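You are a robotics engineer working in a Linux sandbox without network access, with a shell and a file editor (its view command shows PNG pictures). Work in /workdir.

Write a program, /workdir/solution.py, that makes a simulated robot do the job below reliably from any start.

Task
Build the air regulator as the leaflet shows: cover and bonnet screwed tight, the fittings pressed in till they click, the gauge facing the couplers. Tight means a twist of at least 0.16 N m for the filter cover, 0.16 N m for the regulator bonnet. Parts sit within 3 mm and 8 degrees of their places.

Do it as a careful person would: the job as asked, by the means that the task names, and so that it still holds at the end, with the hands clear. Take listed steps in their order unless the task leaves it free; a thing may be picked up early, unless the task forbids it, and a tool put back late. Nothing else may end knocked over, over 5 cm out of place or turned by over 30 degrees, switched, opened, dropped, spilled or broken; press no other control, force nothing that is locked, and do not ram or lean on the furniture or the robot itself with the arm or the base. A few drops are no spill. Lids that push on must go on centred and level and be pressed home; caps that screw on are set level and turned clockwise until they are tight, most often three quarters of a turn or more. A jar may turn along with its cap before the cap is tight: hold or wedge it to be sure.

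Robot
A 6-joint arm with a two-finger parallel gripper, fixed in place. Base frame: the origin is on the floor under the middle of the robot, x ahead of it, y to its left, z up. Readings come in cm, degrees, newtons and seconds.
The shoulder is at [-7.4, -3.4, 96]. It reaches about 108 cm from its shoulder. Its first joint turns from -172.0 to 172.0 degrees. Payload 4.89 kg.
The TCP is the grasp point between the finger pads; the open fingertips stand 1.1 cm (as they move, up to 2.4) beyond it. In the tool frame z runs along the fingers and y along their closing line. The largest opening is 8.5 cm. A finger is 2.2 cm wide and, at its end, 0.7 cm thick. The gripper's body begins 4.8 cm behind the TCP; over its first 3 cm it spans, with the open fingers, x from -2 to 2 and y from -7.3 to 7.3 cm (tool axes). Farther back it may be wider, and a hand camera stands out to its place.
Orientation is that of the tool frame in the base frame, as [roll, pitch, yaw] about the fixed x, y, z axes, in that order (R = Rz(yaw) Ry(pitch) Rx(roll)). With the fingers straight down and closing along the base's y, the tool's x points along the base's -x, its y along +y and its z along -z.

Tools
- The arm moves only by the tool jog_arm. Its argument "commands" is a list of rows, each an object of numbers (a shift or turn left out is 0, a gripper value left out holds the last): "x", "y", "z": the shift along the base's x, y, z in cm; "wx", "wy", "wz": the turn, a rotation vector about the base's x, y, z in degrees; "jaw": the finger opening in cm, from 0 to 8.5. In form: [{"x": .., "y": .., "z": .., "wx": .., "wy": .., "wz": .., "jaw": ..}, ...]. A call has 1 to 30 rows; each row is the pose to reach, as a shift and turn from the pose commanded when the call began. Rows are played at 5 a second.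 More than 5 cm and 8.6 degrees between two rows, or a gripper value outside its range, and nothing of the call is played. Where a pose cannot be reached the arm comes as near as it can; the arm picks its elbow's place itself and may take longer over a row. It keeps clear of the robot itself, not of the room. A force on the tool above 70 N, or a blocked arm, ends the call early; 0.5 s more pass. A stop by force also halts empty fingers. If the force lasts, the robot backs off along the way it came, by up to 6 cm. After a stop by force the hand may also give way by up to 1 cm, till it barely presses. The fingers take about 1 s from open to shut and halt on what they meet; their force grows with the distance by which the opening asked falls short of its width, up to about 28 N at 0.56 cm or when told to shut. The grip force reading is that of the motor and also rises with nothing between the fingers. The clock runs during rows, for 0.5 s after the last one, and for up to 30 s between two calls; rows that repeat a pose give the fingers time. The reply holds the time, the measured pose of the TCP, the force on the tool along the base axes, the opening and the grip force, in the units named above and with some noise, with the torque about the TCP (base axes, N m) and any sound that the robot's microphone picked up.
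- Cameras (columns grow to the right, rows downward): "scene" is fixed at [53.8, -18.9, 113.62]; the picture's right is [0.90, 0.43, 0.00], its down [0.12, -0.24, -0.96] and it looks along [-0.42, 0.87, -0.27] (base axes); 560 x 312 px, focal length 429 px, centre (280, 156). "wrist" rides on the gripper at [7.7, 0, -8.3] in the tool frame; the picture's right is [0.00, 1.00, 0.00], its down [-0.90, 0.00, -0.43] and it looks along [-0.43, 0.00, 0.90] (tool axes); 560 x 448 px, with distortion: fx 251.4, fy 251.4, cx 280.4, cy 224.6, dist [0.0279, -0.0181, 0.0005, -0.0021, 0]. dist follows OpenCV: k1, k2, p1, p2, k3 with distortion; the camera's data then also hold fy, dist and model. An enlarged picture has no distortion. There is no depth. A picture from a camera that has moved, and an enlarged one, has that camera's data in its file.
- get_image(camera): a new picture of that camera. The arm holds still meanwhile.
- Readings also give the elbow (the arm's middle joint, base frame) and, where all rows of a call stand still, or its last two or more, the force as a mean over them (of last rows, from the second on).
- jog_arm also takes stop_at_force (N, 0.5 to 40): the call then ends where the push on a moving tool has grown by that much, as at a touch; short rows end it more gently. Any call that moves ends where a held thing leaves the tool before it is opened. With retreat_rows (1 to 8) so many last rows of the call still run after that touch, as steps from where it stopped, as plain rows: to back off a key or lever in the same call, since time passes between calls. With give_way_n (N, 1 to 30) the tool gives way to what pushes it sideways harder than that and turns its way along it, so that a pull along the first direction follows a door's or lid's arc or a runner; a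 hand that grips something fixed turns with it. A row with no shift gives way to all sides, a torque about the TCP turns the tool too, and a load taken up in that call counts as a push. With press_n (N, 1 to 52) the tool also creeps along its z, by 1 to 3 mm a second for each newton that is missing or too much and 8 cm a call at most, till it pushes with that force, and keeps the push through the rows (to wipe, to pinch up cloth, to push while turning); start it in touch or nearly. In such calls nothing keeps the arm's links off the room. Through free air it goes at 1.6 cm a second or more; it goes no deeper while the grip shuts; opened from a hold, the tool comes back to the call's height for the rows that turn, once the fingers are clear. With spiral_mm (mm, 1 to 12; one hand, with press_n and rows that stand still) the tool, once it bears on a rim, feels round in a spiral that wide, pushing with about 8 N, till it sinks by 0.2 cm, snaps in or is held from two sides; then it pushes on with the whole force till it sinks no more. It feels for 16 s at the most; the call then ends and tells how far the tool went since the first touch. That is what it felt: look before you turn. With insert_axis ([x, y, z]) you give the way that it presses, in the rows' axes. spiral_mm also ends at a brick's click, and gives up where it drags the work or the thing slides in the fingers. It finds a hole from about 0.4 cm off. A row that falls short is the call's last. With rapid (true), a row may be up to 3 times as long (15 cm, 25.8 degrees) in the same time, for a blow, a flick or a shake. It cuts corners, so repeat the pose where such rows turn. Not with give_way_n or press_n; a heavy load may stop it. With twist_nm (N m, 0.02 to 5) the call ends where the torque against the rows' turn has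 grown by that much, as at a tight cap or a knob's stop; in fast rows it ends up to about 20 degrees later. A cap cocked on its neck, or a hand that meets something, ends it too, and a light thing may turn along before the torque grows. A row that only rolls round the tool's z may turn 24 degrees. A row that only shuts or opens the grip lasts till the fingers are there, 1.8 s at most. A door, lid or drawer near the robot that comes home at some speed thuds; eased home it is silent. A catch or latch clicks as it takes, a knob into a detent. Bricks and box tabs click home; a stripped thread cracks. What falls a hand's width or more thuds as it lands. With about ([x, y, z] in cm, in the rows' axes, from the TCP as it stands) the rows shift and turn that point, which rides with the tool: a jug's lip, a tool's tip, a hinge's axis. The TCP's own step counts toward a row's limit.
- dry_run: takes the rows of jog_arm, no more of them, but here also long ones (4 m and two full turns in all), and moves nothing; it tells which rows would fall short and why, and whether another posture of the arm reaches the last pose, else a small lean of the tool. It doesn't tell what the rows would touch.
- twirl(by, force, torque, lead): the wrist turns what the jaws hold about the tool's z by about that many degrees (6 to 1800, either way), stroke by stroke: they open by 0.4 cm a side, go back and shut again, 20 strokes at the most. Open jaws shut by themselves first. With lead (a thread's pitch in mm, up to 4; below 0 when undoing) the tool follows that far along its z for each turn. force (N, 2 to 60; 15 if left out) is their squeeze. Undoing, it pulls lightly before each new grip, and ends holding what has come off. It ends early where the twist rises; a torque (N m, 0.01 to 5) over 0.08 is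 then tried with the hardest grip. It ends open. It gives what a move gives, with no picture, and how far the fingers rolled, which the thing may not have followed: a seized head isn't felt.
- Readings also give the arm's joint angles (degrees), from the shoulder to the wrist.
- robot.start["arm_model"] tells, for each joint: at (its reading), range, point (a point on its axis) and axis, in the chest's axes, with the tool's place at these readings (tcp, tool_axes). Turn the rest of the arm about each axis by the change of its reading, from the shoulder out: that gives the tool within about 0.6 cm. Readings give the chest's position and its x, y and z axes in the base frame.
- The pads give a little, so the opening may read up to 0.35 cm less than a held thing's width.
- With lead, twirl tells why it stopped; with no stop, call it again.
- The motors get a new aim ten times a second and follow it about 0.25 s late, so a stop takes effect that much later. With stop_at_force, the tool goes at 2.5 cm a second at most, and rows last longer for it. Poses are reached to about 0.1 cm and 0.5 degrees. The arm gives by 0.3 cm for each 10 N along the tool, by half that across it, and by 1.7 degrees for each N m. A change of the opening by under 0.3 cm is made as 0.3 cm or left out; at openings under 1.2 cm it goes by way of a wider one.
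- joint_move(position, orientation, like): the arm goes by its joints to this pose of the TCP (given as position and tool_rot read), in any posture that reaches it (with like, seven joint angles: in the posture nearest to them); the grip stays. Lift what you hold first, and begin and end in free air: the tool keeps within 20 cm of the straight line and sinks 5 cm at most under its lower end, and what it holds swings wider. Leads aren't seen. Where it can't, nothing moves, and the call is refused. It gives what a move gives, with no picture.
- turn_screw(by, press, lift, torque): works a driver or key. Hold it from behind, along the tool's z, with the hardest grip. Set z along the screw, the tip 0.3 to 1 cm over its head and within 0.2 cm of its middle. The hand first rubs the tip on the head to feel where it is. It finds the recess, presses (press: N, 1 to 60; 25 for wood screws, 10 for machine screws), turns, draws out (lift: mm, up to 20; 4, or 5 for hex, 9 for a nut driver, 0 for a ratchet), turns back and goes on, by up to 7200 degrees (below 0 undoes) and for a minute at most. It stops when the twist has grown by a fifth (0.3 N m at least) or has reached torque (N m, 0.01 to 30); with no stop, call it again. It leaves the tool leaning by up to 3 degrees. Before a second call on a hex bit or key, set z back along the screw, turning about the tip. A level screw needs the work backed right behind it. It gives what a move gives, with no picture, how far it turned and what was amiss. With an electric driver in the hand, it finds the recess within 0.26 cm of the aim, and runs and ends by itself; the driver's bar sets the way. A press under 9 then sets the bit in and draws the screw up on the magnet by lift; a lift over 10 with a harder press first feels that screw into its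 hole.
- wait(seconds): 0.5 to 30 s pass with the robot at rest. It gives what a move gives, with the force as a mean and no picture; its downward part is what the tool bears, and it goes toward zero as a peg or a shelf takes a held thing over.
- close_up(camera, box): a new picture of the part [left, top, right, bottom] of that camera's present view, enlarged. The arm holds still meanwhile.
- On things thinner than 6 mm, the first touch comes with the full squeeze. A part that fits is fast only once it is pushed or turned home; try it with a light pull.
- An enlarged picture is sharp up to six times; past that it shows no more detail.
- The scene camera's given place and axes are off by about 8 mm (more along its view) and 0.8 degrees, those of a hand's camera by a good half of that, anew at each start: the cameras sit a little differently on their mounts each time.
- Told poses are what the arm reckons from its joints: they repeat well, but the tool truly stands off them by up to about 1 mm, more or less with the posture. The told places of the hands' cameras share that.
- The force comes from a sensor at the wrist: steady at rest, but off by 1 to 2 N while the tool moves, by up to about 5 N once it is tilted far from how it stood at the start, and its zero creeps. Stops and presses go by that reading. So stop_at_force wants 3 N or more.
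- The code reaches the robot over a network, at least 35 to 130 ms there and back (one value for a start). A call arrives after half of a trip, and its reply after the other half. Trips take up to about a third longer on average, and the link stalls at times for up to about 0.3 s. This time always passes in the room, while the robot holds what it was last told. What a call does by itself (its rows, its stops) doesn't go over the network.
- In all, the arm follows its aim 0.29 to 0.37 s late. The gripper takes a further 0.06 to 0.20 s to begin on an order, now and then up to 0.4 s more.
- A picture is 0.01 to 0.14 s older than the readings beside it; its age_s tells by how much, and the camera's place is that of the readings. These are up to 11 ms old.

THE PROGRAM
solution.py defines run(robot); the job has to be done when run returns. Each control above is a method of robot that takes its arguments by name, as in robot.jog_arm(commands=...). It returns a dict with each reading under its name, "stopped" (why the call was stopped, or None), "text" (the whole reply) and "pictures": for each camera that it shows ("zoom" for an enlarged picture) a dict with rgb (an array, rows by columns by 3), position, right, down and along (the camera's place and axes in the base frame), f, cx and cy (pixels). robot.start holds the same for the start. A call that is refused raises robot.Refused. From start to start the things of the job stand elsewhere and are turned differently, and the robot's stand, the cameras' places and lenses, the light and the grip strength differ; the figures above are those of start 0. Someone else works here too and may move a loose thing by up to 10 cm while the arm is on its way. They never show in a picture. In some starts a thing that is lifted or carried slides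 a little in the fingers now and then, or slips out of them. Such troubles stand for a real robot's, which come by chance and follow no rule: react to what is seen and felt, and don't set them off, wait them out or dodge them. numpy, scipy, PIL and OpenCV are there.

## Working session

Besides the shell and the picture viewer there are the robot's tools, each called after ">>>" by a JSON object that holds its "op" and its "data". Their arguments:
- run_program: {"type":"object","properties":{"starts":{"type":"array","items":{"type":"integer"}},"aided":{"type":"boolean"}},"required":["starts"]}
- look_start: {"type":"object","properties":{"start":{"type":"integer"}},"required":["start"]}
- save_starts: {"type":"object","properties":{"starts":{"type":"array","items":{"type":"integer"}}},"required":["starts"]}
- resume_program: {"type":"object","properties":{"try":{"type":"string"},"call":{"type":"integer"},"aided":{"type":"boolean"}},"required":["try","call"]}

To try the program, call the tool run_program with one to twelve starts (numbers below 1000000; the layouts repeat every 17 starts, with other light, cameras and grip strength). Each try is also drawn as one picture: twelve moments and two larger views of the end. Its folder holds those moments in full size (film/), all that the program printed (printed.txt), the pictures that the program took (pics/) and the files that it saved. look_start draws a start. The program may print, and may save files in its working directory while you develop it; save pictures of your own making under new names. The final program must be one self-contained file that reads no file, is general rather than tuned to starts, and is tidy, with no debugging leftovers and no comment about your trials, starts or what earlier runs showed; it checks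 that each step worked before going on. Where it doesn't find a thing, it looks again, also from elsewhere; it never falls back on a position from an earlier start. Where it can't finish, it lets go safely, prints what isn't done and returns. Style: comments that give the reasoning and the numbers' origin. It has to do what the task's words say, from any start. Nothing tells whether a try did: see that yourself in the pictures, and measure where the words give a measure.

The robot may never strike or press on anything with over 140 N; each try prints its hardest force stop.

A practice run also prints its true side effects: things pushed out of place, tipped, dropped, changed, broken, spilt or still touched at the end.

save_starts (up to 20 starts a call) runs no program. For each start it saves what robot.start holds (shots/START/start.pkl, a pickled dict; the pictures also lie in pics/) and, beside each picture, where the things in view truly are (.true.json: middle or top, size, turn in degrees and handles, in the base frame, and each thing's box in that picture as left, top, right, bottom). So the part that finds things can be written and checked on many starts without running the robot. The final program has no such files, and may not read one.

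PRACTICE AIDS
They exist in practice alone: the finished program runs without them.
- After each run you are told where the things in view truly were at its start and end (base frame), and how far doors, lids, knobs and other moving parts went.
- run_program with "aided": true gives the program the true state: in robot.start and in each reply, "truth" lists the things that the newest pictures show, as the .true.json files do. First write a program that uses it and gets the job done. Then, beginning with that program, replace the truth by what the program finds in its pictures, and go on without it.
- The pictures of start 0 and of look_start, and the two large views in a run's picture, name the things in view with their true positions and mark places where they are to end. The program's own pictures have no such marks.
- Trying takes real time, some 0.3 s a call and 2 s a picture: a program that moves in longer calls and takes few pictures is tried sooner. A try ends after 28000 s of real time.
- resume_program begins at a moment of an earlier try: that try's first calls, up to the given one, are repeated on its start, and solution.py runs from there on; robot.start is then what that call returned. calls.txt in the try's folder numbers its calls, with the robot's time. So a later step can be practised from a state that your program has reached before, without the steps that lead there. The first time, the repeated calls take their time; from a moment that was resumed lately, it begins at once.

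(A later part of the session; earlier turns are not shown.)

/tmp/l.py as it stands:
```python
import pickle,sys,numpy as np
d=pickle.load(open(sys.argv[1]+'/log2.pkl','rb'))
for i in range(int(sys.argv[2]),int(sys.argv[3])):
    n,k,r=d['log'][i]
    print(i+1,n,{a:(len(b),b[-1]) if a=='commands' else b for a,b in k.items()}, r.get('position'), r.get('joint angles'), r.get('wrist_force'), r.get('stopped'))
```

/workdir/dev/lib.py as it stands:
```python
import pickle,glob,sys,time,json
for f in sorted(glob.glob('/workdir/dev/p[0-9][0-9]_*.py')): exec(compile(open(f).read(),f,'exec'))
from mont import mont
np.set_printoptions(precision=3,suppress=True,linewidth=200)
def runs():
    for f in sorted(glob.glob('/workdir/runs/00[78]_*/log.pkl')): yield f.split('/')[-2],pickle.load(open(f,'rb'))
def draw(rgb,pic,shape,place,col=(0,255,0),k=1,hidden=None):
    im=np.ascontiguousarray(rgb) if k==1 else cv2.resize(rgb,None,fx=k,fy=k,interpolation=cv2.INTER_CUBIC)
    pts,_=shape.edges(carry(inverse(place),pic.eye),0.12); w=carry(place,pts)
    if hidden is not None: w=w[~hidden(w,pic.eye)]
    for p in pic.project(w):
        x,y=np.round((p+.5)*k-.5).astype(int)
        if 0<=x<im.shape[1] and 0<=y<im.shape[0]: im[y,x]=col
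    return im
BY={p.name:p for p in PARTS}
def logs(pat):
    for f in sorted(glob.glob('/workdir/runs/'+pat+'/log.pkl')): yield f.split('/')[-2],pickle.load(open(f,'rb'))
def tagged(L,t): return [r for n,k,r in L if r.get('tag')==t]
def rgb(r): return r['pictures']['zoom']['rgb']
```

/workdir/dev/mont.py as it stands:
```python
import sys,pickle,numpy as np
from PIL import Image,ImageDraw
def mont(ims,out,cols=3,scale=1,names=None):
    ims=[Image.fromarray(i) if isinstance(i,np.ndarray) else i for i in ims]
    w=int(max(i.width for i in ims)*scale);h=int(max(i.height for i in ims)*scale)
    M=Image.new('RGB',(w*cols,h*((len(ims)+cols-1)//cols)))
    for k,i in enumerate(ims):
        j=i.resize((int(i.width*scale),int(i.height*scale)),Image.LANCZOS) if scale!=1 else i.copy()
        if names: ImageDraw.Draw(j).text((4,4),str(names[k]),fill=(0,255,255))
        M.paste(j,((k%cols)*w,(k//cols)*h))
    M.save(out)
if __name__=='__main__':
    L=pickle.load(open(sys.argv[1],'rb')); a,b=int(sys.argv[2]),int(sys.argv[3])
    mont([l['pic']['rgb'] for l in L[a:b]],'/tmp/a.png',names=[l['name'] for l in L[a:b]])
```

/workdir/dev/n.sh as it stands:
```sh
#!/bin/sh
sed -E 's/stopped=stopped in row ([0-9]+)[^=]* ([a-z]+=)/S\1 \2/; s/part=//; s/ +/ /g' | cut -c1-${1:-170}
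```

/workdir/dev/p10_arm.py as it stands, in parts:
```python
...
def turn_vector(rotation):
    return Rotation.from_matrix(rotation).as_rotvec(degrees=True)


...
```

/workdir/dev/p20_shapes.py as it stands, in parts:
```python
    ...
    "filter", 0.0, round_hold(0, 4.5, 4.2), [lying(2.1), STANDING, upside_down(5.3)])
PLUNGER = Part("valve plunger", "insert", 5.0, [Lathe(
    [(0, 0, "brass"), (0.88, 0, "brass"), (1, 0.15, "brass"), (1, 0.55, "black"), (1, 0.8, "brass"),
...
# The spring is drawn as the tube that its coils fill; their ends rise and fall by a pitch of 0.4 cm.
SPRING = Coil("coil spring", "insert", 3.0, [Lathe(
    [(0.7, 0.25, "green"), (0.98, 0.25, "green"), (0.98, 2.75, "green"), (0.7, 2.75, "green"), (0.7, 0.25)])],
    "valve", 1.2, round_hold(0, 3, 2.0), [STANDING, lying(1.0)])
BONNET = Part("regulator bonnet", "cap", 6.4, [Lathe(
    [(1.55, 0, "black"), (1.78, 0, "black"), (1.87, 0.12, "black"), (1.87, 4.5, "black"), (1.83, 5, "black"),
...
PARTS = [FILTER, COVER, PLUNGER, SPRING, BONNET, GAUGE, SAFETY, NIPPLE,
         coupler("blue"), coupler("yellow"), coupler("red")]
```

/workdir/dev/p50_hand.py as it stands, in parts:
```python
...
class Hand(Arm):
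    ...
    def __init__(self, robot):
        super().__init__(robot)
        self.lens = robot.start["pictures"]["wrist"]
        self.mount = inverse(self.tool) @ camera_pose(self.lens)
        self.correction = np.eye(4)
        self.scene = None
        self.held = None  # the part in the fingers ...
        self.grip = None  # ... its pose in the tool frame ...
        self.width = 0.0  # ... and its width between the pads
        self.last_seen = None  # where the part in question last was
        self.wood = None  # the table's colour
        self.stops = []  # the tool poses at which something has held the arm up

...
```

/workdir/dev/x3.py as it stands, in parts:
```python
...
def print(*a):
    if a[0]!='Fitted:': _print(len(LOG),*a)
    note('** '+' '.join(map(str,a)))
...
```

```bash
cd /workdir; ls -la runs/024_start32 runs/024_start33; head -5 runs/024_start32/notes.txt; df -h /workdir | tail -1
```

```text
runs/024_start32:
total 55548
drwxr-xr-x  4 agent agent     4096 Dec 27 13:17 .
drwxr-xr-x 66 agent agent     4096 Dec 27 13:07 ..
-rw-r--r--  1 agent agent     4086 Jan  1  1970 calls.txt
drwxr-xr-x  2 agent agent     4096 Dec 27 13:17 film
-rw-r--r--  1 agent agent  1647966 Jan  1  1970 film.png
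-rw-r--r--  1 agent agent 55076532 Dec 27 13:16 log2.pkl
-rw-r--r--  1 agent agent     8754 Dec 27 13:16 notes.txt
drwxr-xr-x  2 agent agent     4096 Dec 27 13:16 pics
-rw-r--r--  1 agent agent      769 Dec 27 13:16 printed.txt
-rw-r--r--  1 agent agent   114194 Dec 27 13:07 solution.py

runs/024_start33:
total 113552
drwxr-xr-x  4 agent agent      4096 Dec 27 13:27 .
drwxr-xr-x 66 agent agent      4096 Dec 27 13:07 ..
-rw-r--r--  1 agent agent      9228 Jan  1  1970 calls.txt
drwxr-xr-x  2 agent agent      4096 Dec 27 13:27 film
-rw-r--r--  1 agent agent   1740557 Jan  1  1970 film.png
-rw-r--r--  1 agent agent 114354820 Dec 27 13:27 log2.pkl
-rw-r--r--  1 agent agent     19271 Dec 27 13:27 notes.txt
drwxr-xr-x  2 agent agent     12288 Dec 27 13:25 pics
-rw-r--r--  1 agent agent       765 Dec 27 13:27 printed.txt
-rw-r--r--  1 agent agent    114194 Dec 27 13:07 solution.py
 30    58 plan part=filter element picks=562 score=3.30 lean=-15 bite=2.43 place=@[47.92, 83.18, 74.05] z[0.0, 0.0, 1.0]
 32    65 hover part=filter element score=0.85 distance=0.13 angle=0.00 place=@[47.8, 83.23, 74.05] z[0.0, 0.0, 1.0] TRUE [48.0, 83.1, 76.0] yaw -54.0 tilt 0 err [-0.2, 0.13, 0.05]
 35    71 closed gap=2.36 width=2.40 force=[0.3, -0.5, 0.9]
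 38    73 block q=0.48 shift=[-0.12, 0.01, 0.0] turn=0.05
 39    73 grip part=filter element q=0.90 n=115 TRUE [36.4, 74.0, 82.8] yaw -53.0 tilt 0
/dev/vda        252G  5.7G   76G   7% /
```

```bash
cd /workdir; dev/n.sh 190 < runs/024_start32/notes.txt | head -48
```

```text
 30 58 plan filter element picks=562 score=3.30 lean=-15 bite=2.43 place=@[47.92, 83.18, 74.05] z[0.0, 0.0, 1.0]
 32 65 hover filter element score=0.85 distance=0.13 angle=0.00 place=@[47.8, 83.23, 74.05] z[0.0, 0.0, 1.0] TRUE [48.0, 83.1, 76.0] yaw -54.0 tilt 0 err [-0.2, 0.13, 0.05]
 35 71 closed gap=2.36 width=2.40 force=[0.3, -0.5, 0.9]
 38 73 block q=0.48 shift=[-0.12, 0.01, 0.0] turn=0.05
 39 73 grip filter element q=0.90 n=115 TRUE [36.4, 74.0, 82.8] yaw -53.0 tilt 0
 39 73 slid tip=[-0.01, -0.0, 0.01] angle=0.00
 41 78 lowered filter element stopped=None height=0.20 force=[0.2, -0.8, 1.0]
 47 85 block q=0.55 shift=[0.12, -0.07, 0.0] turn=0.13
 47 85 measure filter element q=0.67 score=0.79 off=[-0.06, -0.04, -0.22] tilt=0.94 yaw=-150.12 TRUE [36.3, 74.1, 78.8] yaw -53.0 tilt 0
 47 85 ** Fitted: filter element 
 51 91 plan filter cover picks=397 score=-inf lean=None bite=None place=@[6.25, 81.64, 76.15] z[-0.97, 0.25, 0.0]
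 51 91 detour score=3.18 width=4.20 lean=0
 53 112 hover filter cover score=0.78 distance=0.03 angle=0.12 place=@[6.26, 81.68, 76.15] z[-0.97, 0.25, 0.0] TRUE [3.8, 82.3, 76.1] yaw -104.0 tilt 90 err [-0.11, 0.04, 0.05]
 56 118 closed gap=4.16 width=4.20 force=[-0.1, -0.3, 1.5]
 66 135 plan filter cover picks=621 score=3.13 lean=45 bite=3.06 place=@[29.28, 83.9, 76.16] z[-0.94, 0.35, -0.0]
 68 144 hover filter cover score=0.79 distance=0.17 angle=1.23 place=@[29.13, 83.99, 76.16] z[-0.95, 0.33, -0.0] TRUE [26.9, 84.8, 76.1] yaw -110.0 tilt 90 err [-0.27, 0.06, 0.06]
 71 150 closed gap=4.16 width=4.20 force=[0.9, 0.9, 0.1]
 74 155 block q=0.51 shift=[0.04, -0.13, 0.0] turn=1.68
 75 155 grip filter cover q=0.94 n=107 TRUE [36.4, 74.1, 85.8] yaw -13.0 tilt 1
 75 155 slid tip=[0.03, 0.0, -0.01] angle=0.00
 77 164 lowered filter cover S30 height=0.60 force=[-1.1, -0.7, 2.0]
 83 174 block q=0.53 shift=[-0.04, 0.13, 0.0] turn=1.63
 83 174 measure filter cover q=0.65 score=0.79 off=[-0.12, -0.14, 0.1] tilt=0.09 yaw=-49.62 TRUE [36.3, 74.2, 79.9] yaw -6.0 tilt 0
 86 181 closed gap=4.20 width=4.20 force=[-4.4, -0.4, 1.7]
 87 226 twirl rolled=600.00 stopped=None force=[-0.2, 0.0, 0.4] gap=6.12
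 88 267 twirl rolled=426.00 stopped=the twist at the wrist rose to the torque asked for force=[-0.5, 0.1, 0.3] gap=6.12
 93 275 block q=0.57 shift=[-0.06, -0.03, 0.0] turn=0.71
 93 275 measure filter cover q=0.66 score=0.80 off=[-0.1, -0.11, -0.34] tilt=0.62 yaw=-49.62 TRUE [36.3, 74.2, 79.5] yaw -5.0 tilt 0
 93 275 ** Trouble: the filter cover is not down on its seat 
 97 279 block q=0.56 shift=[0.02, 0.01, 0.0] turn=0.02
 97 279 measure filter cover q=0.62 score=0.77 off=[-0.06, -0.08, -0.3] tilt=0.94 yaw=-49.62 TRUE [36.3, 74.2, 79.5] yaw -5.0 tilt 0
100 286 closed gap=4.20 width=4.20 force=[-3.7, -0.3, 1.5]
101 299 twirl rolled=0.00 stopped=the twist at the wrist rose to the torque asked for force=[-0.3, -0.3, 0.2] gap=6.16
106 304 block q=0.60 shift=[-0.08, -0.01, 0.0] turn=1.57
106 304 measure filter cover q=0.66 score=0.80 off=[-0.08, -0.09, -0.32] tilt=0.66 yaw=-49.62 TRUE [36.4, 74.3, 79.5] yaw -5.0 tilt 0
106 304 ** Trouble: the filter cover is not down on its seat 
110 309 block q=0.58 shift=[-0.02, 0.02, 0.0] turn=0.01
110 309 measure filter cover q=0.66 score=0.80 off=[-0.07, -0.08, -0.31] tilt=0.73 yaw=-49.62 TRUE [36.4, 74.3, 79.5] yaw -5.0 tilt 0
113 317 closed gap=4.20 width=4.20 force=[-3.2, -0.2, 1.8]
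114 329 twirl rolled=1.00 stopped=the twist at the wrist rose to the torque asked for force=[-0.4, 0.0, 0.6] gap=6.16
119 334 block q=0.56 shift=[-0.3, -0.15, 0.0] turn=3.80
119 334 measure filter cover q=0.65 score=0.79 off=[-0.06, -0.11, -0.34] tilt=0.76 yaw=-49.62 TRUE [36.5, 74.3, 79.5] yaw -8.0 tilt 0
119 334 ** Trouble: the filter cover is not down on its seat 
123 339 block q=0.56 shift=[-0.03, -0.02, 0.0] turn=0.02
123 339 measure filter cover q=0.63 score=0.78 off=[-0.05, -0.08, -0.3] tilt=0.89 yaw=-49.62 TRUE [36.5, 74.3, 79.5] yaw -8.0 tilt 0
126 347 closed gap=4.20 width=4.20 force=[-4.9, -2.5, 3.3]
127 359 twirl rolled=0.00 stopped=the twist at the wrist rose to the torque asked for force=[0.1, -0.1, 0.1] gap=6.16
132 365 block q=0.55 shift=[-0.23, -0.08, 0.0] turn=2.62
```

```bash
cd /workdir; dev/n.sh 150 < runs/024_start33/notes.txt | sed -n '/plan filter cover/,/Fitted: filter cover/p' | head -36
```

```text
 52 94 plan filter cover picks=573 score=3.11 lean=30 bite=2.34 place=@[16.11, 63.95, 76.13] z[0.28, -0.96, 0.0]
 54 103 hover filter cover score=0.87 distance=0.05 angle=0.37 place=@[16.08, 63.93, 76.13] z[0.27, -0.96, 0.0] TRUE [16.8, 61.4, 76.1] yaw -74.0 tilt
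 57 109 closed gap=4.21 width=4.20 force=[0.1, -0.3, -0.3]
 60 115 block q=0.53 shift=[0.09, -0.0, 0.0] turn=0.27
 61 115 grip filter cover q=0.97 n=279 TRUE [22.1, 74.2, 85.8] yaw -125.0 tilt 0
 61 115 slid tip=[-0.01, -0.0, 0.01] angle=0.00
 63 122 lowered filter cover S22 height=4.06 force=[0.3, -0.5, -0.8]
 64 127 firmer S19 height=4.61 force=[0.3, -0.9, -0.5]
 67 130 block q=0.53 shift=[0.0, 0.02, 0.0] turn=0.01
 68 130 grip filter cover q=0.98 n=279 TRUE [22.2, 74.2, 85.8] yaw -125.0 tilt 0
 68 130 slid tip=[0.0, 0.0, -0.0] angle=0.00
 70 137 lowered filter cover S23 height=4.17 force=[0.2, -0.7, -0.7]
 73 139 block q=0.54 shift=[-0.0, -0.01, 0.0] turn=0.02
 74 139 grip filter cover q=0.98 n=279 TRUE [22.3, 74.2, 85.8] yaw -125.0 tilt 0
 74 139 slid tip=[-0.0, -0.0, 0.0] angle=0.00
 76 146 lowered filter cover S21 height=4.31 force=[0.0, -0.2, -0.9]
 77 147 ** Trouble: the filter cover does not go into its port 
 87 169 plan filter cover picks=585 score=3.11 lean=30 bite=2.34 place=@[15.82, 63.85, 76.13] z[0.28, -0.96, -0.0]
 89 178 hover filter cover score=0.81 distance=0.11 angle=0.13 place=@[15.93, 63.86, 76.13] z[0.27, -0.96, -0.0] TRUE [16.5, 61.3, 76.1] yaw -164.0 ti
 92 184 closed gap=4.18 width=4.20 force=[0.5, -1.1, -0.9]
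 95 190 block q=0.53 shift=[-0.01, -0.03, 0.0] turn=0.00
 96 190 grip filter cover q=0.96 n=276 TRUE [22.3, 74.3, 85.8] yaw -118.0 tilt 0
 96 190 slid tip=[-0.01, 0.0, 0.01] angle=0.00
 98 197 lowered filter cover S21 height=4.37 force=[0.6, -0.8, -1.1]
101 199 block q=0.51 shift=[-0.0, 0.01, 0.0] turn=0.05
102 199 grip filter cover q=0.95 n=276 TRUE [22.2, 74.1, 85.8] yaw -118.0 tilt 1
102 199 slid tip=[0.0, 0.0, -0.0] angle=0.00
104 206 lowered filter cover S22 height=4.21 force=[0.7, -0.8, -0.9]
107 209 block q=0.53 shift=[0.0, -0.02, 0.0] turn=0.04
108 209 grip filter cover q=0.96 n=276 TRUE [22.2, 74.2, 85.8] yaw -118.0 tilt 0
108 209 slid tip=[-0.0, 0.0, 0.0] angle=0.00
110 215 lowered filter cover S21 height=4.51 force=[0.4, -0.3, -1.3]
111 216 ** Trouble: the filter cover does not go into its port 
121 239 plan filter cover picks=588 score=3.11 lean=30 bite=2.34 place=@[15.89, 63.86, 76.13] z[0.28, -0.96, 0.0]
123 247 hover filter cover score=0.81 distance=0.12 angle=0.21 place=@[16.02, 63.85, 76.13] z[0.27, -0.96, 0.0] TRUE [16.6, 61.3, 76.1] yaw -164.0 til
126 253 closed gap=4.18 width=4.20 force=[0.4, -0.6, -0.7]
```

```bash
cd /workdir; python /tmp/l.py runs/024_start33 61 65 | cut -c1-330; python - <<'E'
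import pickle
d=pickle.load(open('/workdir/runs/024_start33/log2.pkl','rb'))
for i in (62,63): print(d['log'][i][2]['text'][:900])
E
ls runs/024_start33/film; dev/n.sh 150 < runs/024_start33/notes.txt | grep -A12 '^21[4-9]' | tail -14
```

```text
62 jog_arm {'commands': (1, {'x': 0.0277, 'y': 0.0174, 'z': 0.0, 'wx': 0.3117, 'wy': -0.2848, 'wz': 0.0496})} [21.59, 73.39, 85.42] [72.6, 48.8, 0.0, 104.6, 212.2, 105.1, 9.4] [0.5, -1.3, -0.4] None
63 jog_arm {'commands': (30, {'x': 0.0, 'y': 0.0, 'z': -5.7039, 'wx': 0.0, 'wy': 0.0, 'wz': 0.0}), 'stop_at_force': 4} [21.66, 73.18, 83.08] [72.4, 52.0, 0.0, 104.3, 215.9, 105.0, 9.3] [0.3, -0.5, -0.8] stopped in row 22: the arm was blocked (forearm on something outside); the commanded pose is now the measured one
64 jog_arm {'commands': (30, {'x': 0.0, 'y': 0.0, 'z': -2.9607, 'wx': 0.0, 'wy': 0.0, 'wz': 0.0}), 'stop_at_force': 13} [21.73, 72.95, 83.61] [72.3, 51.6, 0.0, 104.8, 216.9, 104.9, 9.3] [0.3, -0.9, -0.5] stopped in row 19: the arm was blocked (forearm on something outside); the commanded pose is now the measured one
65 jog_arm {'commands': (2, {'x': 0.0, 'y': 0.0, 'z': 2.0589, 'wx': 0.0, 'wy': 0.0, 'wz': 0.0})} [21.74, 72.95, 85.64] [72.3, 49.0, 0.0, 105.4, 214.9, 104.9, 9.3] [0.0, -1.1, -0.5] None
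time: 122.2
position: [21.66, 73.18, 83.08]
tool_rot: [178.7, 60.8, -126.3]
wrist_force: [0.3, -0.5, -0.8]
wrist_torque: [0.05, -0.12, 0.11]
finger_gap: 4.21
grip_force: 28.8
joint angles: [72.4, 52.0, 0.0, 104.3, 215.9, 105.0, 9.3]
elbow: [15.39, 32.11, 122.21]
joints allow a turn about the tool's z of: [160.0, -180.0]
the forearm leant on something, up to 81 N
chest position: [-0.01, -0.0, 96.01]
chest axes: [[1.0, 0.0, 0.0], [0.0, 1.0, 0.0], [0.0, 0.0, 1.0]]
hardest press of base, trunk or arm so far: 79 N
stops so far: 1
stopped in row 22: the arm was blocked (forearm on something outside); the commanded pose is now the measured one
time: 127.3
position: [21.73, 72.95, 83.61]
tool_rot: [178.2, 61.5, -126.8]
wrist_force: [0.3, -0.9, -0.5]
wrist_torque: [0.02, -0.1, 0.12]
finger_gap: 4.21
grip_force: 29.0
joint angles: [72.3, 51.6, 0.0, 104.8, 216.9, 104.9, 9.3]
elbow: [15.48, 31.99, 122.38]
joints allow a turn about the tool's z of: [160.0, -180.0]
the forearm leant on something, up to 77 N
chest position: [-0.01, -0.0, 96.01]
chest axes: [[1.0, 0.0, 0.0], [0.0, 1.0, 0.0], [0.0, 0.0, 1.0]]
hardest press of base, trunk or arm so far: 79 N
stops so far: 2
stopped in row 19: the arm was blocked (forearm on something outside); the commanded pose is now the measured one
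00_0s.png
01_37s.png
02_80s.png
03_122s.png
04_158s.png
05_227s.png
06_291s.png
07_413s.png
08_542s.png
09_805s.png
10_943s.png
11_1061s.png
214 430 ** Trouble: the filter cover does not go into its port 
224 453 plan filter cover picks=583 score=3.11 lean=30 bite=2.52 place=@[16.01, 63.83, 76.13] z[0.28, -0.96, 0.0]
226 462 hover filter cover score=0.79 distance=0.07 angle=0.11 place=@[15.95, 63.8, 76.13] z[0.27, -0.96, 0.0] TRUE [16.7, 61.3, 76.1] yaw -164.0 tilt
229 468 closed gap=4.18 width=4.20 force=[0.9, -0.2, -0.8]
232 474 block q=0.52 shift=[0.03, 0.02, 0.0] turn=0.11
233 474 grip filter cover q=0.94 n=202 TRUE [22.2, 74.3, 85.5] yaw -99.0 tilt 0
233 474 slid tip=[-0.01, -0.0, 0.01] angle=0.00
236 484 lowered filter cover S2 height=0.41 force=[0.6, -0.7, -0.4]
242 492 block q=0.67 shift=[-0.04, 0.02, 0.0] turn=0.02
242 492 measure filter cover q=0.65 score=0.79 off=[-0.04, -0.05, 0.35] tilt=0.51 yaw=-149.55 TRUE [22.2, 74.2, 79.9] yaw -98.0 tilt 0
245 499 closed gap=4.18 width=4.20 force=[2.9, 1.3, 0.2]
246 542 twirl rolled=600.00 stopped=None force=[0.4, 1.0, -0.7] gap=6.16
247 595 twirl rolled=471.00 stopped=the twist at the wrist rose to the torque asked for force=[0.0, 0.8, -0.1] gap=6.26
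```

View /workdir/runs/024_start33/film.png

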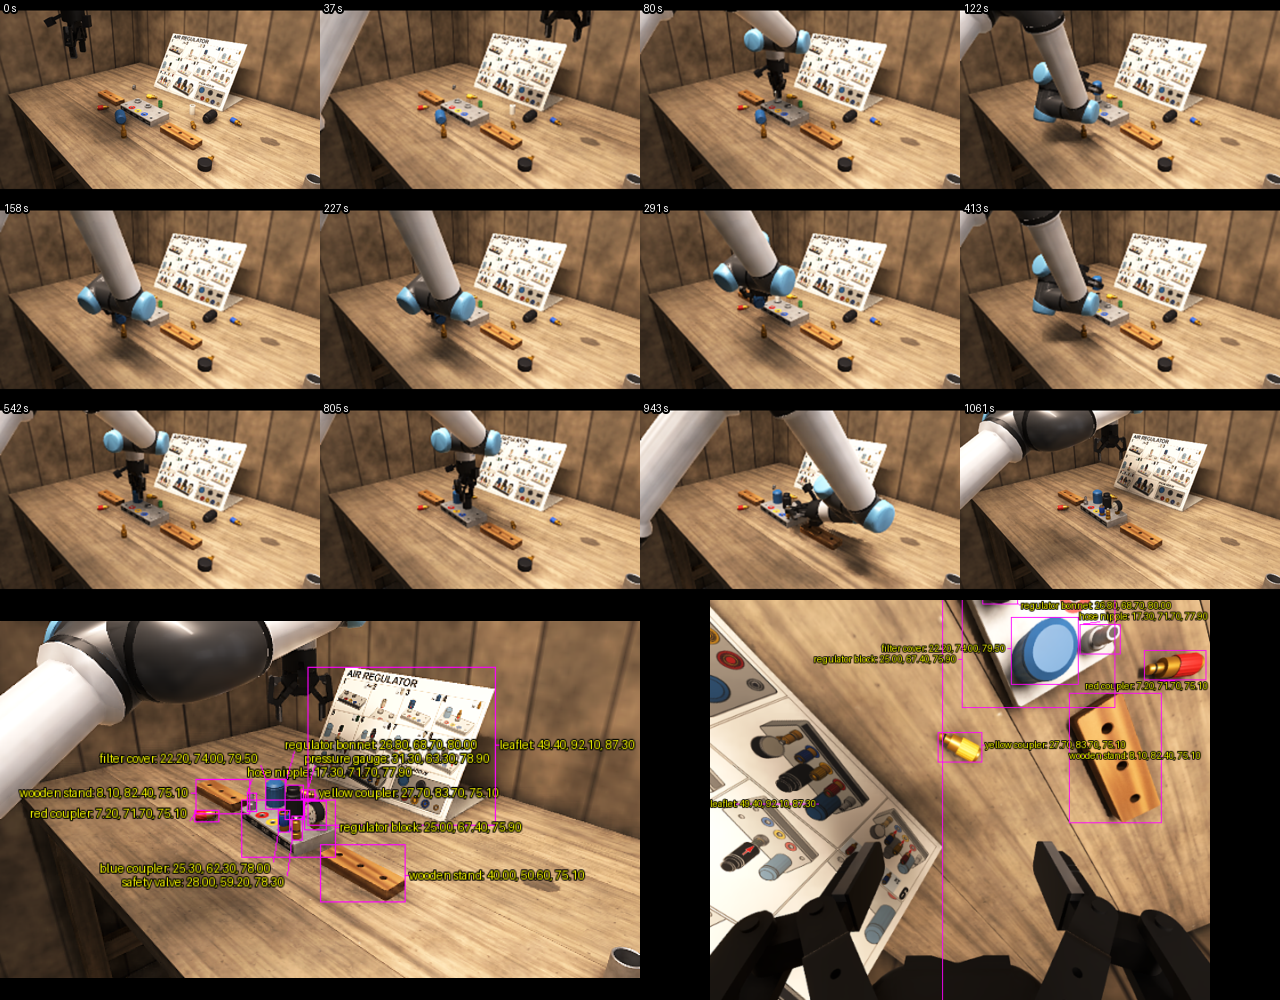

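```bash
cd /workdir; python /tmp/l.py runs/024_start33 455 461 | cut -c1-300;  python /tmp/l.py runs/024_start36 307 313 | cut -c1-300; python /tmp/l.py runs/024_start37 238 249 | cut -c1-300; for s in 33 36 37; do dev/n.sh 150 < runs/024_start$s/notes.txt | grep -v 'no view' | tail -6; done
```

```text
456 jog_arm {'commands': (7, {'x': -10.719, 'y': 0.4251, 'z': -13.3624, 'wx': -11.7826, 'wy': 2.4927, 'wz': 6.0335, 'jaw': 0.0})} [25.21, 62.26, 84.52] [61.0, 31.7, 0.0, 95.0, 126.8, 90.0, -19.5] [0.0, 0.4, 0.3] None
457 jog_arm {'commands': (3, {'x': 0.0, 'y': 0.0, 'z': -1.2, 'wx': 0.0, 'wy': 0.0, 'wz': 0.0}), 'stop_at_force': 6} [25.24, 62.25, 83.38] [61.0, 32.6, 0.0, 95.5, 128.2, 90.0, -19.5] [0.4, -0.1, 0.7] None
458 jog_arm {'commands': (16, {'x': 0.0, 'y': 0.0, 'z': -1.581, 'wx': 0.0, 'wy': 0.0, 'wz': 0.0}), 'stop_at_force': 22} [25.28, 62.31, 82.99] [61.0, 33.0, 0.0, 95.5, 128.6, 90.0, -19.5] [-0.6, 0.0, 1.2] stopped in row 16: the force on the tool changed by as much as was asked; the commanded pose now 
459 jog_arm {'commands': (2, {'x': 0.0541, 'y': -0.019, 'z': 1.4171, 'wx': -0.0, 'wy': -0.0, 'wz': 0.1058})} [25.24, 62.27, 84.4] [61.0, 31.8, 0.0, 95.1, 127.0, 90.0, -19.5] [-0.4, 0.1, 0.2] None
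460 jog_arm {'commands': (8, {'x': 1.8802, 'y': 23.883, 'z': 8.9651, 'wx': -0.0, 'wy': 0.0, 'wz': 19.895, 'jaw': 8.5})} [27.13, 86.17, 93.32] [67.6, 65.8, 0.0, 18.2, 83.9, 90.2, -32.9] [0.0, 0.1, 0.1] None
461 close_up {'camera': 'wrist', 'box': [196, 90, 360, 221]} None None None None
308 jog_arm {'commands': (7, {'x': -3.0438, 'y': 12.4071, 'z': -13.4111, 'wx': -4.0536, 'wy': 11.4917, 'wz': 17.6369, 'jaw': 0.0})} [52.85, 10.02, 84.63] [-4.2, 12.5, 0.0, 124.5, 137.1, 89.9, -32.9] [0.8, 0.5, -0.6] None
309 jog_arm {'commands': (3, {'x': 0.0, 'y': 0.0, 'z': -1.2, 'wx': 0.0, 'wy': 0.0, 'wz': 0.0}), 'stop_at_force': 6} [52.86, 10.0, 83.34] [-4.2, 14.1, 0.0, 125.1, 139.3, 89.9, -32.9] [-0.3, 0.2, -0.2] None
310 jog_arm {'commands': (16, {'x': 0.0, 'y': 0.0, 'z': -1.5773, 'wx': 0.0, 'wy': 0.0, 'wz': 0.0}), 'stop_at_force': 22} [52.9, 9.97, 82.95] [-4.3, 14.6, 0.0, 125.2, 140.0, 89.9, -33.0] [0.1, 0.8, 0.8] stopped in row 15: the force on the tool changed by as much as was asked; the commanded pose now l
311 jog_arm {'commands': (2, {'x': -0.0201, 'y': 0.0087, 'z': 1.394, 'wx': -0.0481, 'wy': 0.0877, 'wz': 0.126})} [52.85, 9.99, 84.32] [-4.2, 12.9, 0.0, 124.7, 137.7, 89.9, -33.4] [0.1, -0.2, -1.0] None
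312 jog_arm {'commands': (14, {'x': 4.2313, 'y': 39.4314, 'z': 8.9688, 'wx': 0.0, 'wy': -0.0, 'wz': 15.1823, 'jaw': 8.5})} [57.07, 49.47, 93.3] [33.3, 33.2, 0.0, 77.8, 111.0, 90.2, -11.1] [-0.2, 0.1, -0.6] None
313 close_up {'camera': 'wrist', 'box': [218, 110, 338, 205]} None None None None
239 jog_arm {'commands': (1, {'x': -0.0829, 'y': -0.0359, 'z': 0.0, 'wx': 0.0041, 'wy': 0.3718, 'wz': -0.0588})} [8.38, 65.75, 83.35] [70.4, 37.1, 0.0, 86.3, 110.1, 74.6, -131.4] [1.1, 0.1, 1.0] None
240 jog_arm {'commands': (14, {'x': 0.0, 'y': 0.0, 'z': -6.5448, 'wx': 0.0, 'wy': 0.0, 'wz': 0.0}), 'stop_at_force': 6} [8.37, 65.73, 76.78] [70.4, 42.4, 0.0, 88.4, 117.5, 74.6, -131.4] [1.0, 0.1, 1.0] None
241 jog_arm {'commands': (3, {'x': 0.0, 'y': 0.0, 'z': 0.0, 'wx': 0.0, 'wy': 0.0, 'wz': 0.0, 'jaw': 0.8999999999999999})} [8.37, 65.73, 76.77] [70.4, 42.4, 0.0, 88.4, 117.5, 74.6, -131.4] [1.2, 0.4, 0.7] None
242 close_up {'camera': 'wrist', 'box': [176, 221, 370, 375]} None None None None
243 jog_arm {'commands': (20, {'x': 11.0297, 'y': 3.5078, 'z': 7.5923, 'wx': -15.2453, 'wy': -92.1495, 'wz': -45.649})} [19.38, 69.22, 84.35] [83.8, 67.5, 0.0, 39.3, 51.2, 142.4, -28.5] [-1.3, 2.2, -0.9] None
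244 close_up {'camera': 'wrist', 'box': [161, 264, 380, 440]} None None None None
245 close_up {'camera': 'wrist', 'box': [190, 222, 351, 351]} None None None None
246 jog_arm {'commands': (1, {'x': -0.0048, 'y': -0.0092, 'z': 0.0, 'wx': -0.0077, 'wy': -0.0392, 'wz': 1.1697})} [19.37, 69.19, 84.32] [83.9, 66.7, 0.0, 41.0, 52.7, 143.1, -29.4] [-1.7, 1.8, -1.1] None
247 jog_arm {'commands': (17, {'x': 0.0, 'y': 0.0, 'z': -5.0021, 'wx': 0.0, 'wy': 0.0, 'wz': 0.0}), 'stop_at_force': 4} [19.4, 69.19, 79.35] [83.9, 70.2, 0.0, 41.6, 56.8, 143.1, -29.4] [-1.6, 2.6, -1.0] None
248 jog_arm {'commands': (3, {'x': 0.0, 'y': 0.0, 'z': 0.0, 'wx': 0.0, 'wy': 0.0, 'wz': 0.0, 'jaw': 2.5999999999999996})} [19.4, 69.19, 79.36] [83.9, 70.2, 0.0, 41.6, 56.8, 143.1, -29.4] [-1.4, 2.5, -0.3] None
249 jog_arm {'commands': (5, {'x': 0.0, 'y': 0.0, 'z': 4.2764, 'wx': 0.0, 'wy': 0.0, 'wz': 0.0})} [19.41, 69.21, 83.63] [83.9, 67.1, 0.0, 41.2, 53.5, 143.1, -29.5] [-1.4, 2.8, -1.0] None
459 1058 ** Fitted: blue coupler 
461 1061 plan yellow coupler picks=316 score=-inf lean=None bite=None place=@[30.23, 82.97, 75.13] z[-0.96, 0.28, 0.0]
461 1061 detour score=-inf width=None lean=None
461 1061 shove move=[-2.88, 0.85, 0.0] tool=@[31.47, 82.6, 76.97] z[0.0, 0.0, -1.0]
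461 1061 ** Trouble: no free way 
461 1061 ** Not done: yellow coupler, red coupler 
311 776 ** Fitted: yellow coupler 
313 780 plan red coupler picks=184 score=-inf lean=None bite=None place=@[56.04, 45.18, 75.07] z[-0.3, 0.95, 0.0]
313 780 detour score=-inf width=None lean=None
313 780 shove move=[-0.9, 2.86, 0.0] tool=@[56.43, 43.94, 76.91] z[0.0, 0.0, -1.0]
313 780 ** Trouble: no free way 
313 780 ** Not done: red coupler 
241 626 closed gap=1.85 width=1.90 force=[1.2, 0.4, 0.7]
244 631 block q=0.71 shift=[0.01, 0.17, 0.0] turn=1.28
245 631 grip hose nipple q=0.86 n=82 TRUE [20.9, 68.1, 83.4] yaw 130.0 tilt 0
245 631 slid tip=[-0.05, 0.0, 0.06] angle=0.00
247 637 lowered hose nipple stopped=None height=-0.96 force=[-1.6, 2.6, -1.0]
249 640 ** Not done: hose nipple, blue coupler, yellow coupler, red coupler 
```

```bash
cd /workdir; dev/n.sh 175 < runs/024_start35/notes.txt | sed -n '/plan safety/,/Fitted: safety/p' | sed -E 's/place=@[^T]*//' | head -70
```

```text
209 552 plan safety valve picks=183 score=2.69 lean=-20 bite=1.85 
211 557 hover safety valve score=0.73 distance=0.01 angle=0.06 TRUE [48.1, 10.9, 74.9] yaw 153.0 tilt 94 err [-0.04, -0.09, -0
214 564 closed gap=1.55 width=1.60 force=[-0.4, 0.4, -0.8]
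217 568 block q=0.37 shift=[-0.15, 0.05, 0.0] turn=1.35
221 576 block q=0.68 shift=[0.01, -0.0, 0.0] turn=0.04
223 581 block q=0.36 shift=[0.41, -0.15, 0.0] turn=1.75
227 588 block q=0.70 shift=[-0.0, -0.0, 0.0] turn=0.05
229 593 block q=0.40 shift=[-0.11, 0.14, 0.0] turn=1.96
233 600 block q=0.67 shift=[0.01, -0.0, 0.0] turn=0.09
235 605 block q=0.40 shift=[-0.09, 0.1, 0.0] turn=2.15
239 612 block q=0.59 shift=[-0.01, -0.03, 0.0] turn=0.13
239 612 ** Trouble: the safety valve does not stay still over its port 
250 634 plan safety valve picks=183 score=2.69 lean=-20 bite=1.85 
252 640 hover safety valve score=0.74 distance=0.02 angle=0.00 TRUE [48.2, 10.9, 74.9] yaw 153.0 tilt 94 err [-0.06, -0.02, -0.
255 646 closed gap=1.55 width=1.60 force=[-0.5, 1.1, -0.5]
257 648 ** Trouble: the safety valve slipped out of the fingers 
265 659 plan safety valve picks=166 score=2.69 lean=-20 bite=1.85 
267 664 hover safety valve score=0.70 distance=0.04 angle=0.16 TRUE [48.5, 15.4, 74.9] yaw 175.0 tilt 94 err [-0.03, -0.09, -0
270 671 closed gap=1.55 width=1.60 force=[-0.5, 0.8, -0.6]
273 675 block q=0.36 shift=[-0.19, 0.14, 0.0] turn=1.92
277 683 block q=0.66 shift=[0.01, 0.02, 0.0] turn=0.04
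279 688 block q=0.40 shift=[-0.09, 0.13, 0.0] turn=2.13
283 695 block q=0.66 shift=[-0.01, 0.01, 0.0] turn=0.12
285 700 block q=0.39 shift=[-0.04, 0.13, 0.0] turn=1.59
289 708 block q=0.69 shift=[0.0, -0.0, 0.0] turn=0.04
291 713 block q=0.41 shift=[-0.08, 0.09, 0.0] turn=1.98
295 720 block q=0.71 shift=[0.0, -0.0, 0.0] turn=0.03
295 720 ** Trouble: the safety valve does not stay still over its port 
306 741 plan safety valve picks=166 score=2.69 lean=-20 bite=1.85 
308 746 hover safety valve score=0.70 distance=0.01 angle=0.22 TRUE [48.5, 15.4, 74.9] yaw 176.0 tilt 94 err [-0.0, -0.08, -0
311 753 closed gap=1.55 width=1.60 force=[-0.5, 0.9, -0.9]
314 757 block q=0.38 shift=[-0.03, -0.01, 0.0] turn=0.46
318 765 block q=0.68 shift=[0.0, 0.02, 0.0] turn=0.05
320 770 block q=0.37 shift=[0.43, -0.14, 0.0] turn=1.66
324 777 block q=0.70 shift=[-0.0, -0.02, 0.0] turn=0.03
326 782 block q=0.40 shift=[-0.09, 0.12, 0.0] turn=1.96
330 790 block q=0.72 shift=[-0.0, 0.01, 0.0] turn=0.03
332 795 block q=0.40 shift=[-0.11, 0.11, 0.0] turn=2.01
336 802 block q=0.72 shift=[0.0, 0.02, 0.0] turn=0.00
336 802 ** Trouble: the safety valve does not stay still over its port 
347 823 plan safety valve picks=166 score=2.69 lean=-20 bite=1.85 
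349 828 hover safety valve score=0.71 distance=0.04 angle=0.05 TRUE [48.6, 15.3, 74.9] yaw 176.0 tilt 94 err [0.05, -0.06, -0
352 834 closed gap=1.55 width=1.60 force=[-0.3, 1.1, -0.8]
355 839 block q=0.46 shift=[0.11, -0.05, 0.0] turn=0.29
356 839 grip safety valve q=0.84 n=114 TRUE [56.7, 17.1, 83.7] yaw -137.0 tilt 0
356 839 slid tip=[-0.05, 0.0, 0.06] angle=0.00
358 844 lowered safety valve S14 height=-0.20 force=[-4.4, 0.4, 3.3]
359 846 firmer stopped=None height=-0.77 force=[-6.5, -0.2, 9.4]
366 857 block q=0.71 shift=[-0.11, 0.03, 0.0] turn=0.32
366 857 measure safety valve q=0.47 score=0.62 off=[-0.03, 0.01, -0.82] tilt=0.15 yaw=-100.18 TRUE [56.8, 17.1, 78.9] yaw -137.0 tilt 0
369 865 HEARD sound=snap
369 865 pushed safety valve S21 heard=snap force=[-1.5, 0.5, 1.7] height=6.79
370 866 ** Fitted: safety valve 
```

```bash
cd /workdir; dev/n.sh 175 < runs/024_start34/notes.txt | sed -n '/plan pressure/,/Trouble/p' | sed -E 's/place=@[^T]*//' | head -30; for s in 30 33 34 35 36 37 38; do echo $s; grep -B3 -E 'block q.*turn=([2-9]|1[0-9])' runs/024_start$s/notes.txt | dev/n.sh 130 | head -8; done
```

```text
159 463 plan pressure gauge picks=500 score=3.00 lean=45 bite=1.94 
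161 470 hover pressure gauge score=0.82 distance=0.06 angle=0.02 TRUE [21.1, 48.5, 75.1] yaw -109.0 tilt 90 err [-0.12, 0.09, 
164 476 closed gap=4.19 width=4.20 force=[-0.2, 0.6, 2.3]
167 481 block q=0.61 shift=[0.04, -0.04, 0.0] turn=0.06
168 481 grip pressure gauge q=0.53 n=208 TRUE [28.4, 60.6, 84.2] yaw -146.0 tilt 3
168 481 grip anew score=0.71
168 481 slid tip=[-0.27, 0.0, 0.34] angle=5.20
170 484 block q=0.64 shift=[0.01, 0.0, 0.0] turn=0.00
171 484 grip pressure gauge q=0.94 n=224 TRUE [28.4, 60.5, 84.3] yaw -146.0 tilt 5
171 484 slid tip=[-0.0, 0.0, -0.0] angle=0.00
173 488 lowered pressure gauge S14 height=0.07 force=[-1.4, 0.2, 0.4]
174 490 firmer S8 height=0.05 force=[-2.0, -0.1, 1.0]
175 508 spiral height=-0.36 force=[1.9, 0.2, 6.3] text=None
178 510 block q=0.62 shift=[-0.04, 0.01, 0.0] turn=0.03
179 510 grip pressure gauge q=0.60 n=224 TRUE [28.4, 60.1, 84.3] yaw -148.0 tilt 22
179 510 grip anew score=0.76
179 510 slid tip=[0.83, -0.0, -1.34] angle=19.99
181 513 block q=0.65 shift=[0.08, -0.01, 0.0] turn=0.07
182 513 grip pressure gauge q=0.75 n=219 TRUE [28.3, 60.5, 84.4] yaw -126.0 tilt 9
182 513 slid tip=[0.01, 0.0, 0.0] angle=0.00
184 518 lowered pressure gauge S14 height=0.05 force=[-2.0, -0.3, -0.6]
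185 520 firmer S7 height=0.02 force=[-1.5, 0.1, -0.6]
186 537 spiral height=-0.12 force=[-4.6, 4.6, 7.7] text=None
189 540 block q=0.64 shift=[-0.01, -0.01, 0.0] turn=0.01
190 540 grip pressure gauge q=0.73 n=219 TRUE [28.5, 60.2, 84.2] yaw -126.0 tilt 11
190 540 slid tip=[-0.16, 0.0, -0.04] angle=0.00
192 544 lowered pressure gauge S14 height=0.03 force=[-2.0, -1.4, -0.5]
193 546 firmer S7 height=0.02 force=[-2.1, -1.1, -0.2]
194 563 spiral height=-0.14 force=[-2.0, 0.6, 5.4] text=None
195 565 ** Trouble: the pressure gauge does not go into its port 
30
33
245 499 closed gap=4.18 width=4.20 force=[2.9, 1.3, 0.2]
246 542 twirl rolled=600.00 stopped=None force=[0.4, 1.0, -0.7] gap=6.16
247 595 twirl rolled=471.00 stopped=the twist at the wrist rose to the torque asked for force=[0.0, 0.8, -0.1] gap=6.26
252 600 block q=0.65 shift=[-0.39, -0.46, 0.0] turn=4.25
--
384 920 plan safety valve picks=173 score=2.69 lean=-20 bite=1.85 place=@[45.38, 55.38, 75.13] z[-0.07, 1.0, -0.06]
386 927 hover safety valve score=0.83 distance=0.06 angle=0.06 place=@[45.34, 55.42, 75.13] z[-0.07, 1.0, -0.06] TRUE [45.2, 58.3,
389 934 closed gap=1.55 width=1.60 force=[-0.9, 1.5, 0.9]
34
35
 76 150 closed gap=4.20 width=4.20 force=[-1.9, 2.3, 1.0]
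 77 192 twirl rolled=600.00 stopped=None force=[-0.4, 0.2, 0.0] gap=6.12
 78 242 twirl rolled=472.00 stopped=the twist at the wrist rose to the torque asked for force=[-0.6, 0.3, -0.3] gap=6.16
 83 248 block q=0.60 shift=[-0.58, -0.02, 0.0] turn=4.11
--
227 588 block q=0.70 shift=[-0.0, -0.0, 0.0] turn=0.05
229 593 block q=0.40 shift=[-0.11, 0.14, 0.0] turn=1.96
233 600 block q=0.67 shift=[0.01, -0.0, 0.0] turn=0.09
36
37
 74 147 closed gap=4.19 width=4.20 force=[-1.8, 0.0, 1.0]
 75 191 twirl rolled=600.00 stopped=None force=[0.7, 0.1, -0.2] gap=6.17
 76 242 twirl rolled=472.00 stopped=the twist at the wrist rose to the torque asked for force=[0.5, 0.0, 0.1] gap=6.17
 81 248 block q=0.66 shift=[-0.34, -0.42, 0.0] turn=3.35
--
193 534 plan safety valve picks=164 score=2.69 lean=-20 bite=1.85 place=@[63.9, 51.65, 75.05] z[0.91, -0.41, -0.06]
195 539 hover safety valve score=0.82 distance=0.04 angle=0.04 place=@[63.86, 51.64, 75.05] z[0.91, -0.41, -0.06] TRUE [66.5, 50.5
198 546 closed gap=1.58 width=1.60 force=[1.2, 0.1, 1.1]
38
 74 145 closed gap=4.20 width=4.20 force=[3.1, -0.5, 1.1]
 75 189 twirl rolled=600.00 stopped=None force=[0.7, 0.2, 0.0] gap=6.16
 76 240 twirl rolled=471.00 stopped=the twist at the wrist rose to the torque asked for force=[-0.2, 0.4, 0.2] gap=6.16
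 81 246 block q=0.59 shift=[-0.48, -0.43, 0.0] turn=4.42
```

```bash
cd /workdir/dev; cat > e15.py <<'E'
from lib import *
import re
END={'filter element':78.8,'filter cover':79.45,'valve plunger':77.7,'coil spring':79.5,'regulator bonnet':80.0,'pressure gauge':78.85,'safety valve':78.3,'hose nipple':77.9,'blue coupler':78.0,'yellow coupler':78.0,'red coupler':78.0}
for f in sorted(glob.glob('/workdir/runs/0%s_*/notes.txt'%sys.argv[1])):
    E={}; H=[]
    for l in open(f):
        m=re.search(r'measure part=(.*) q=.*score=(\S+) off=(\[.*?\]).*TRUE (\[.*?\])',l)
        if m and float(m[2])>.48:
            p=BY[m[1]]; off=eval(m[3]); t=eval(m[4]); E.setdefault(p.name,[]).append(off[2]+76.8+p.length/2-t[2])
        m=re.search(r'hover.* err (\[.*?\])',l)
        if m: H.append(eval(m[1]))
    d=pickle.load(open(f.replace('notes.txt','log2.pkl'),'rb')); c=d['correction']; H=np.array(H); H=H[np.abs(H).max(1)<1]
    print(f.split('/')[-2][-7:],' '.join('%5.2f'%np.mean(E.get(p.name,[np.nan])) for p in PARTS),'| hov',np.round(H.mean(0),2),np.round(H.std(0),2)[:2],'cor',np.round(c[:3,3],2),np.round(turn_vector(c[:3,:3]),1))
E
python e15.py '2[024]'
```

```text
start26  0.11 -0.05  0.01  0.13 -0.02 -0.12  0.06  0.16 -0.02  0.11  0.08 | hov [ 0.07 -0.    0.  ] [0.03 0.02] cor [ 0.36 -0.1  -0.12] [-0.2  0.1  0.1]
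start27  0.05 -0.18 -0.14  0.11 -0.14 -0.10  0.13  0.01 -0.09   nan   nan | hov [ 0.02 -0.08  0.01] [0.06 0.07] cor [-0.27  0.11  0.99] [ 0.3  0.3 -0.2]
start28  0.08 -0.18 -0.16  0.18 -0.06 -0.17  0.09  0.06 -0.14  0.09 -0.06 | hov [-0.01 -0.    0.01] [0.06 0.05] cor [ 0.31 -0.11  0.58] [ 0.1  0.6 -0.1]
start29 -0.03 -0.32 -0.15  0.03 -0.21 -0.18 -0.02 -0.15 -0.20 -0.09 -0.16 | hov [ 0.09 -0.04  0.09] [0.06 0.06] cor [0.21 0.48 0.7 ] [-0.2 -0.7 -0.1]
start30 -0.11 -0.27 -0.19  0.08 -0.15 -0.17  0.01 -0.09   nan   nan   nan | hov [-0.06 -0.09 -0.01] [0.04 0.05] cor [-0.18 -0.09 -0.21] [0.6 0.2 0.1]
start31 -0.01 -0.19 -0.14  0.05 -0.07 -0.12  0.01 -0.06 -0.10 -0.01 -0.04 | hov [0.03 0.   0.1 ] [0.04 0.05] cor [-0.3   0.22 -1.23] [ 0.2 -0.1 -0.4]
start30 -0.13 -0.31 -0.23  0.03 -0.19 -0.19 -0.03 -0.13 -0.16 -0.01 -0.13 | hov [-0.06 -0.06  0.03] [0.04 0.04] cor [-0.17 -0.1  -0.21] [0.6 0.2 0.1]
start32 -0.22 -0.38   nan   nan   nan   nan   nan   nan   nan   nan   nan | hov [-0.19  0.08  0.05] [0.07 0.04] cor [ 0.02 -0.65 -0.06] [ 0.5 -0.1  0. ]
start33  0.09 -0.14 -0.11  0.18 -0.13 -0.14  0.02  0.07  0.02   nan   nan | hov [ 0.02 -0.01  0.03] [0.07 0.03] cor [ 0.01 -0.01 -0.84] [0.2 0.1 0.1]
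start34  0.15 -0.09  0.11  0.14 -0.01 -0.06  0.03  0.08 -0.07  0.11  0.00 | hov [-0.04  0.06  0.02] [0.05 0.03] cor [-0.45  0.09  0.59] [-0.2  0.1  0. ]
start35  0.00 -0.20 -0.20  0.15 -0.15 -0.20  0.00 -0.10 -0.11  0.03 -0.20 | hov [-0.03 -0.02 -0.05] [0.04 0.06] cor [ 0.04 -0.22 -0.4 ] [ 0.3 -0.5  0.1]
start36  0.10 -0.18 -0.27  0.18 -0.04 -0.14  0.04  0.03 -0.16  0.02   nan | hov [ 0.05 -0.06 -0.02] [0.04 0.04] cor [ 0.25 -0.2  -0.71] [-0.2 -0.3  0.1]
start37  0.10 -0.19 -0.18  0.14 -0.11 -0.12  0.07   nan   nan   nan   nan | hov [ 0.01 -0.04 -0.04] [0.06 0.04] cor [ 0.25 -0.02  0.75] [-0.1 -0.4  0.2]
start38  0.15 -0.07 -0.19  0.23  0.01 -0.16  0.03  0.15 -0.08  0.10  0.12 | hov [-0.03  0.12 -0.01] [0.05 0.05] cor [-0.46  0.2   0.21] [-0.   0.1 -0.2]
```

```bash
cd /workdir/dev; cat > e16.py <<'E'
from lib import *
d=pickle.load(open('/workdir/runs/%s/log2.pkl'%sys.argv[1],'rb'))
ims=[d['log'][int(i)-1][2]['pictures']['zoom']['rgb'] for i in sys.argv[2:]]
h=min(i.shape[0] for i in ims)
im=np.hstack([cv2.resize(i,(int(i.shape[1]*420/i.shape[0]),420)) for i in ims])
cv2.imwrite('/tmp/a.png',im[...,::-1])
E
rm -f /tmp/a.png; python e16.py 024_start35 217 355 221
```

```text
(no output)
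```

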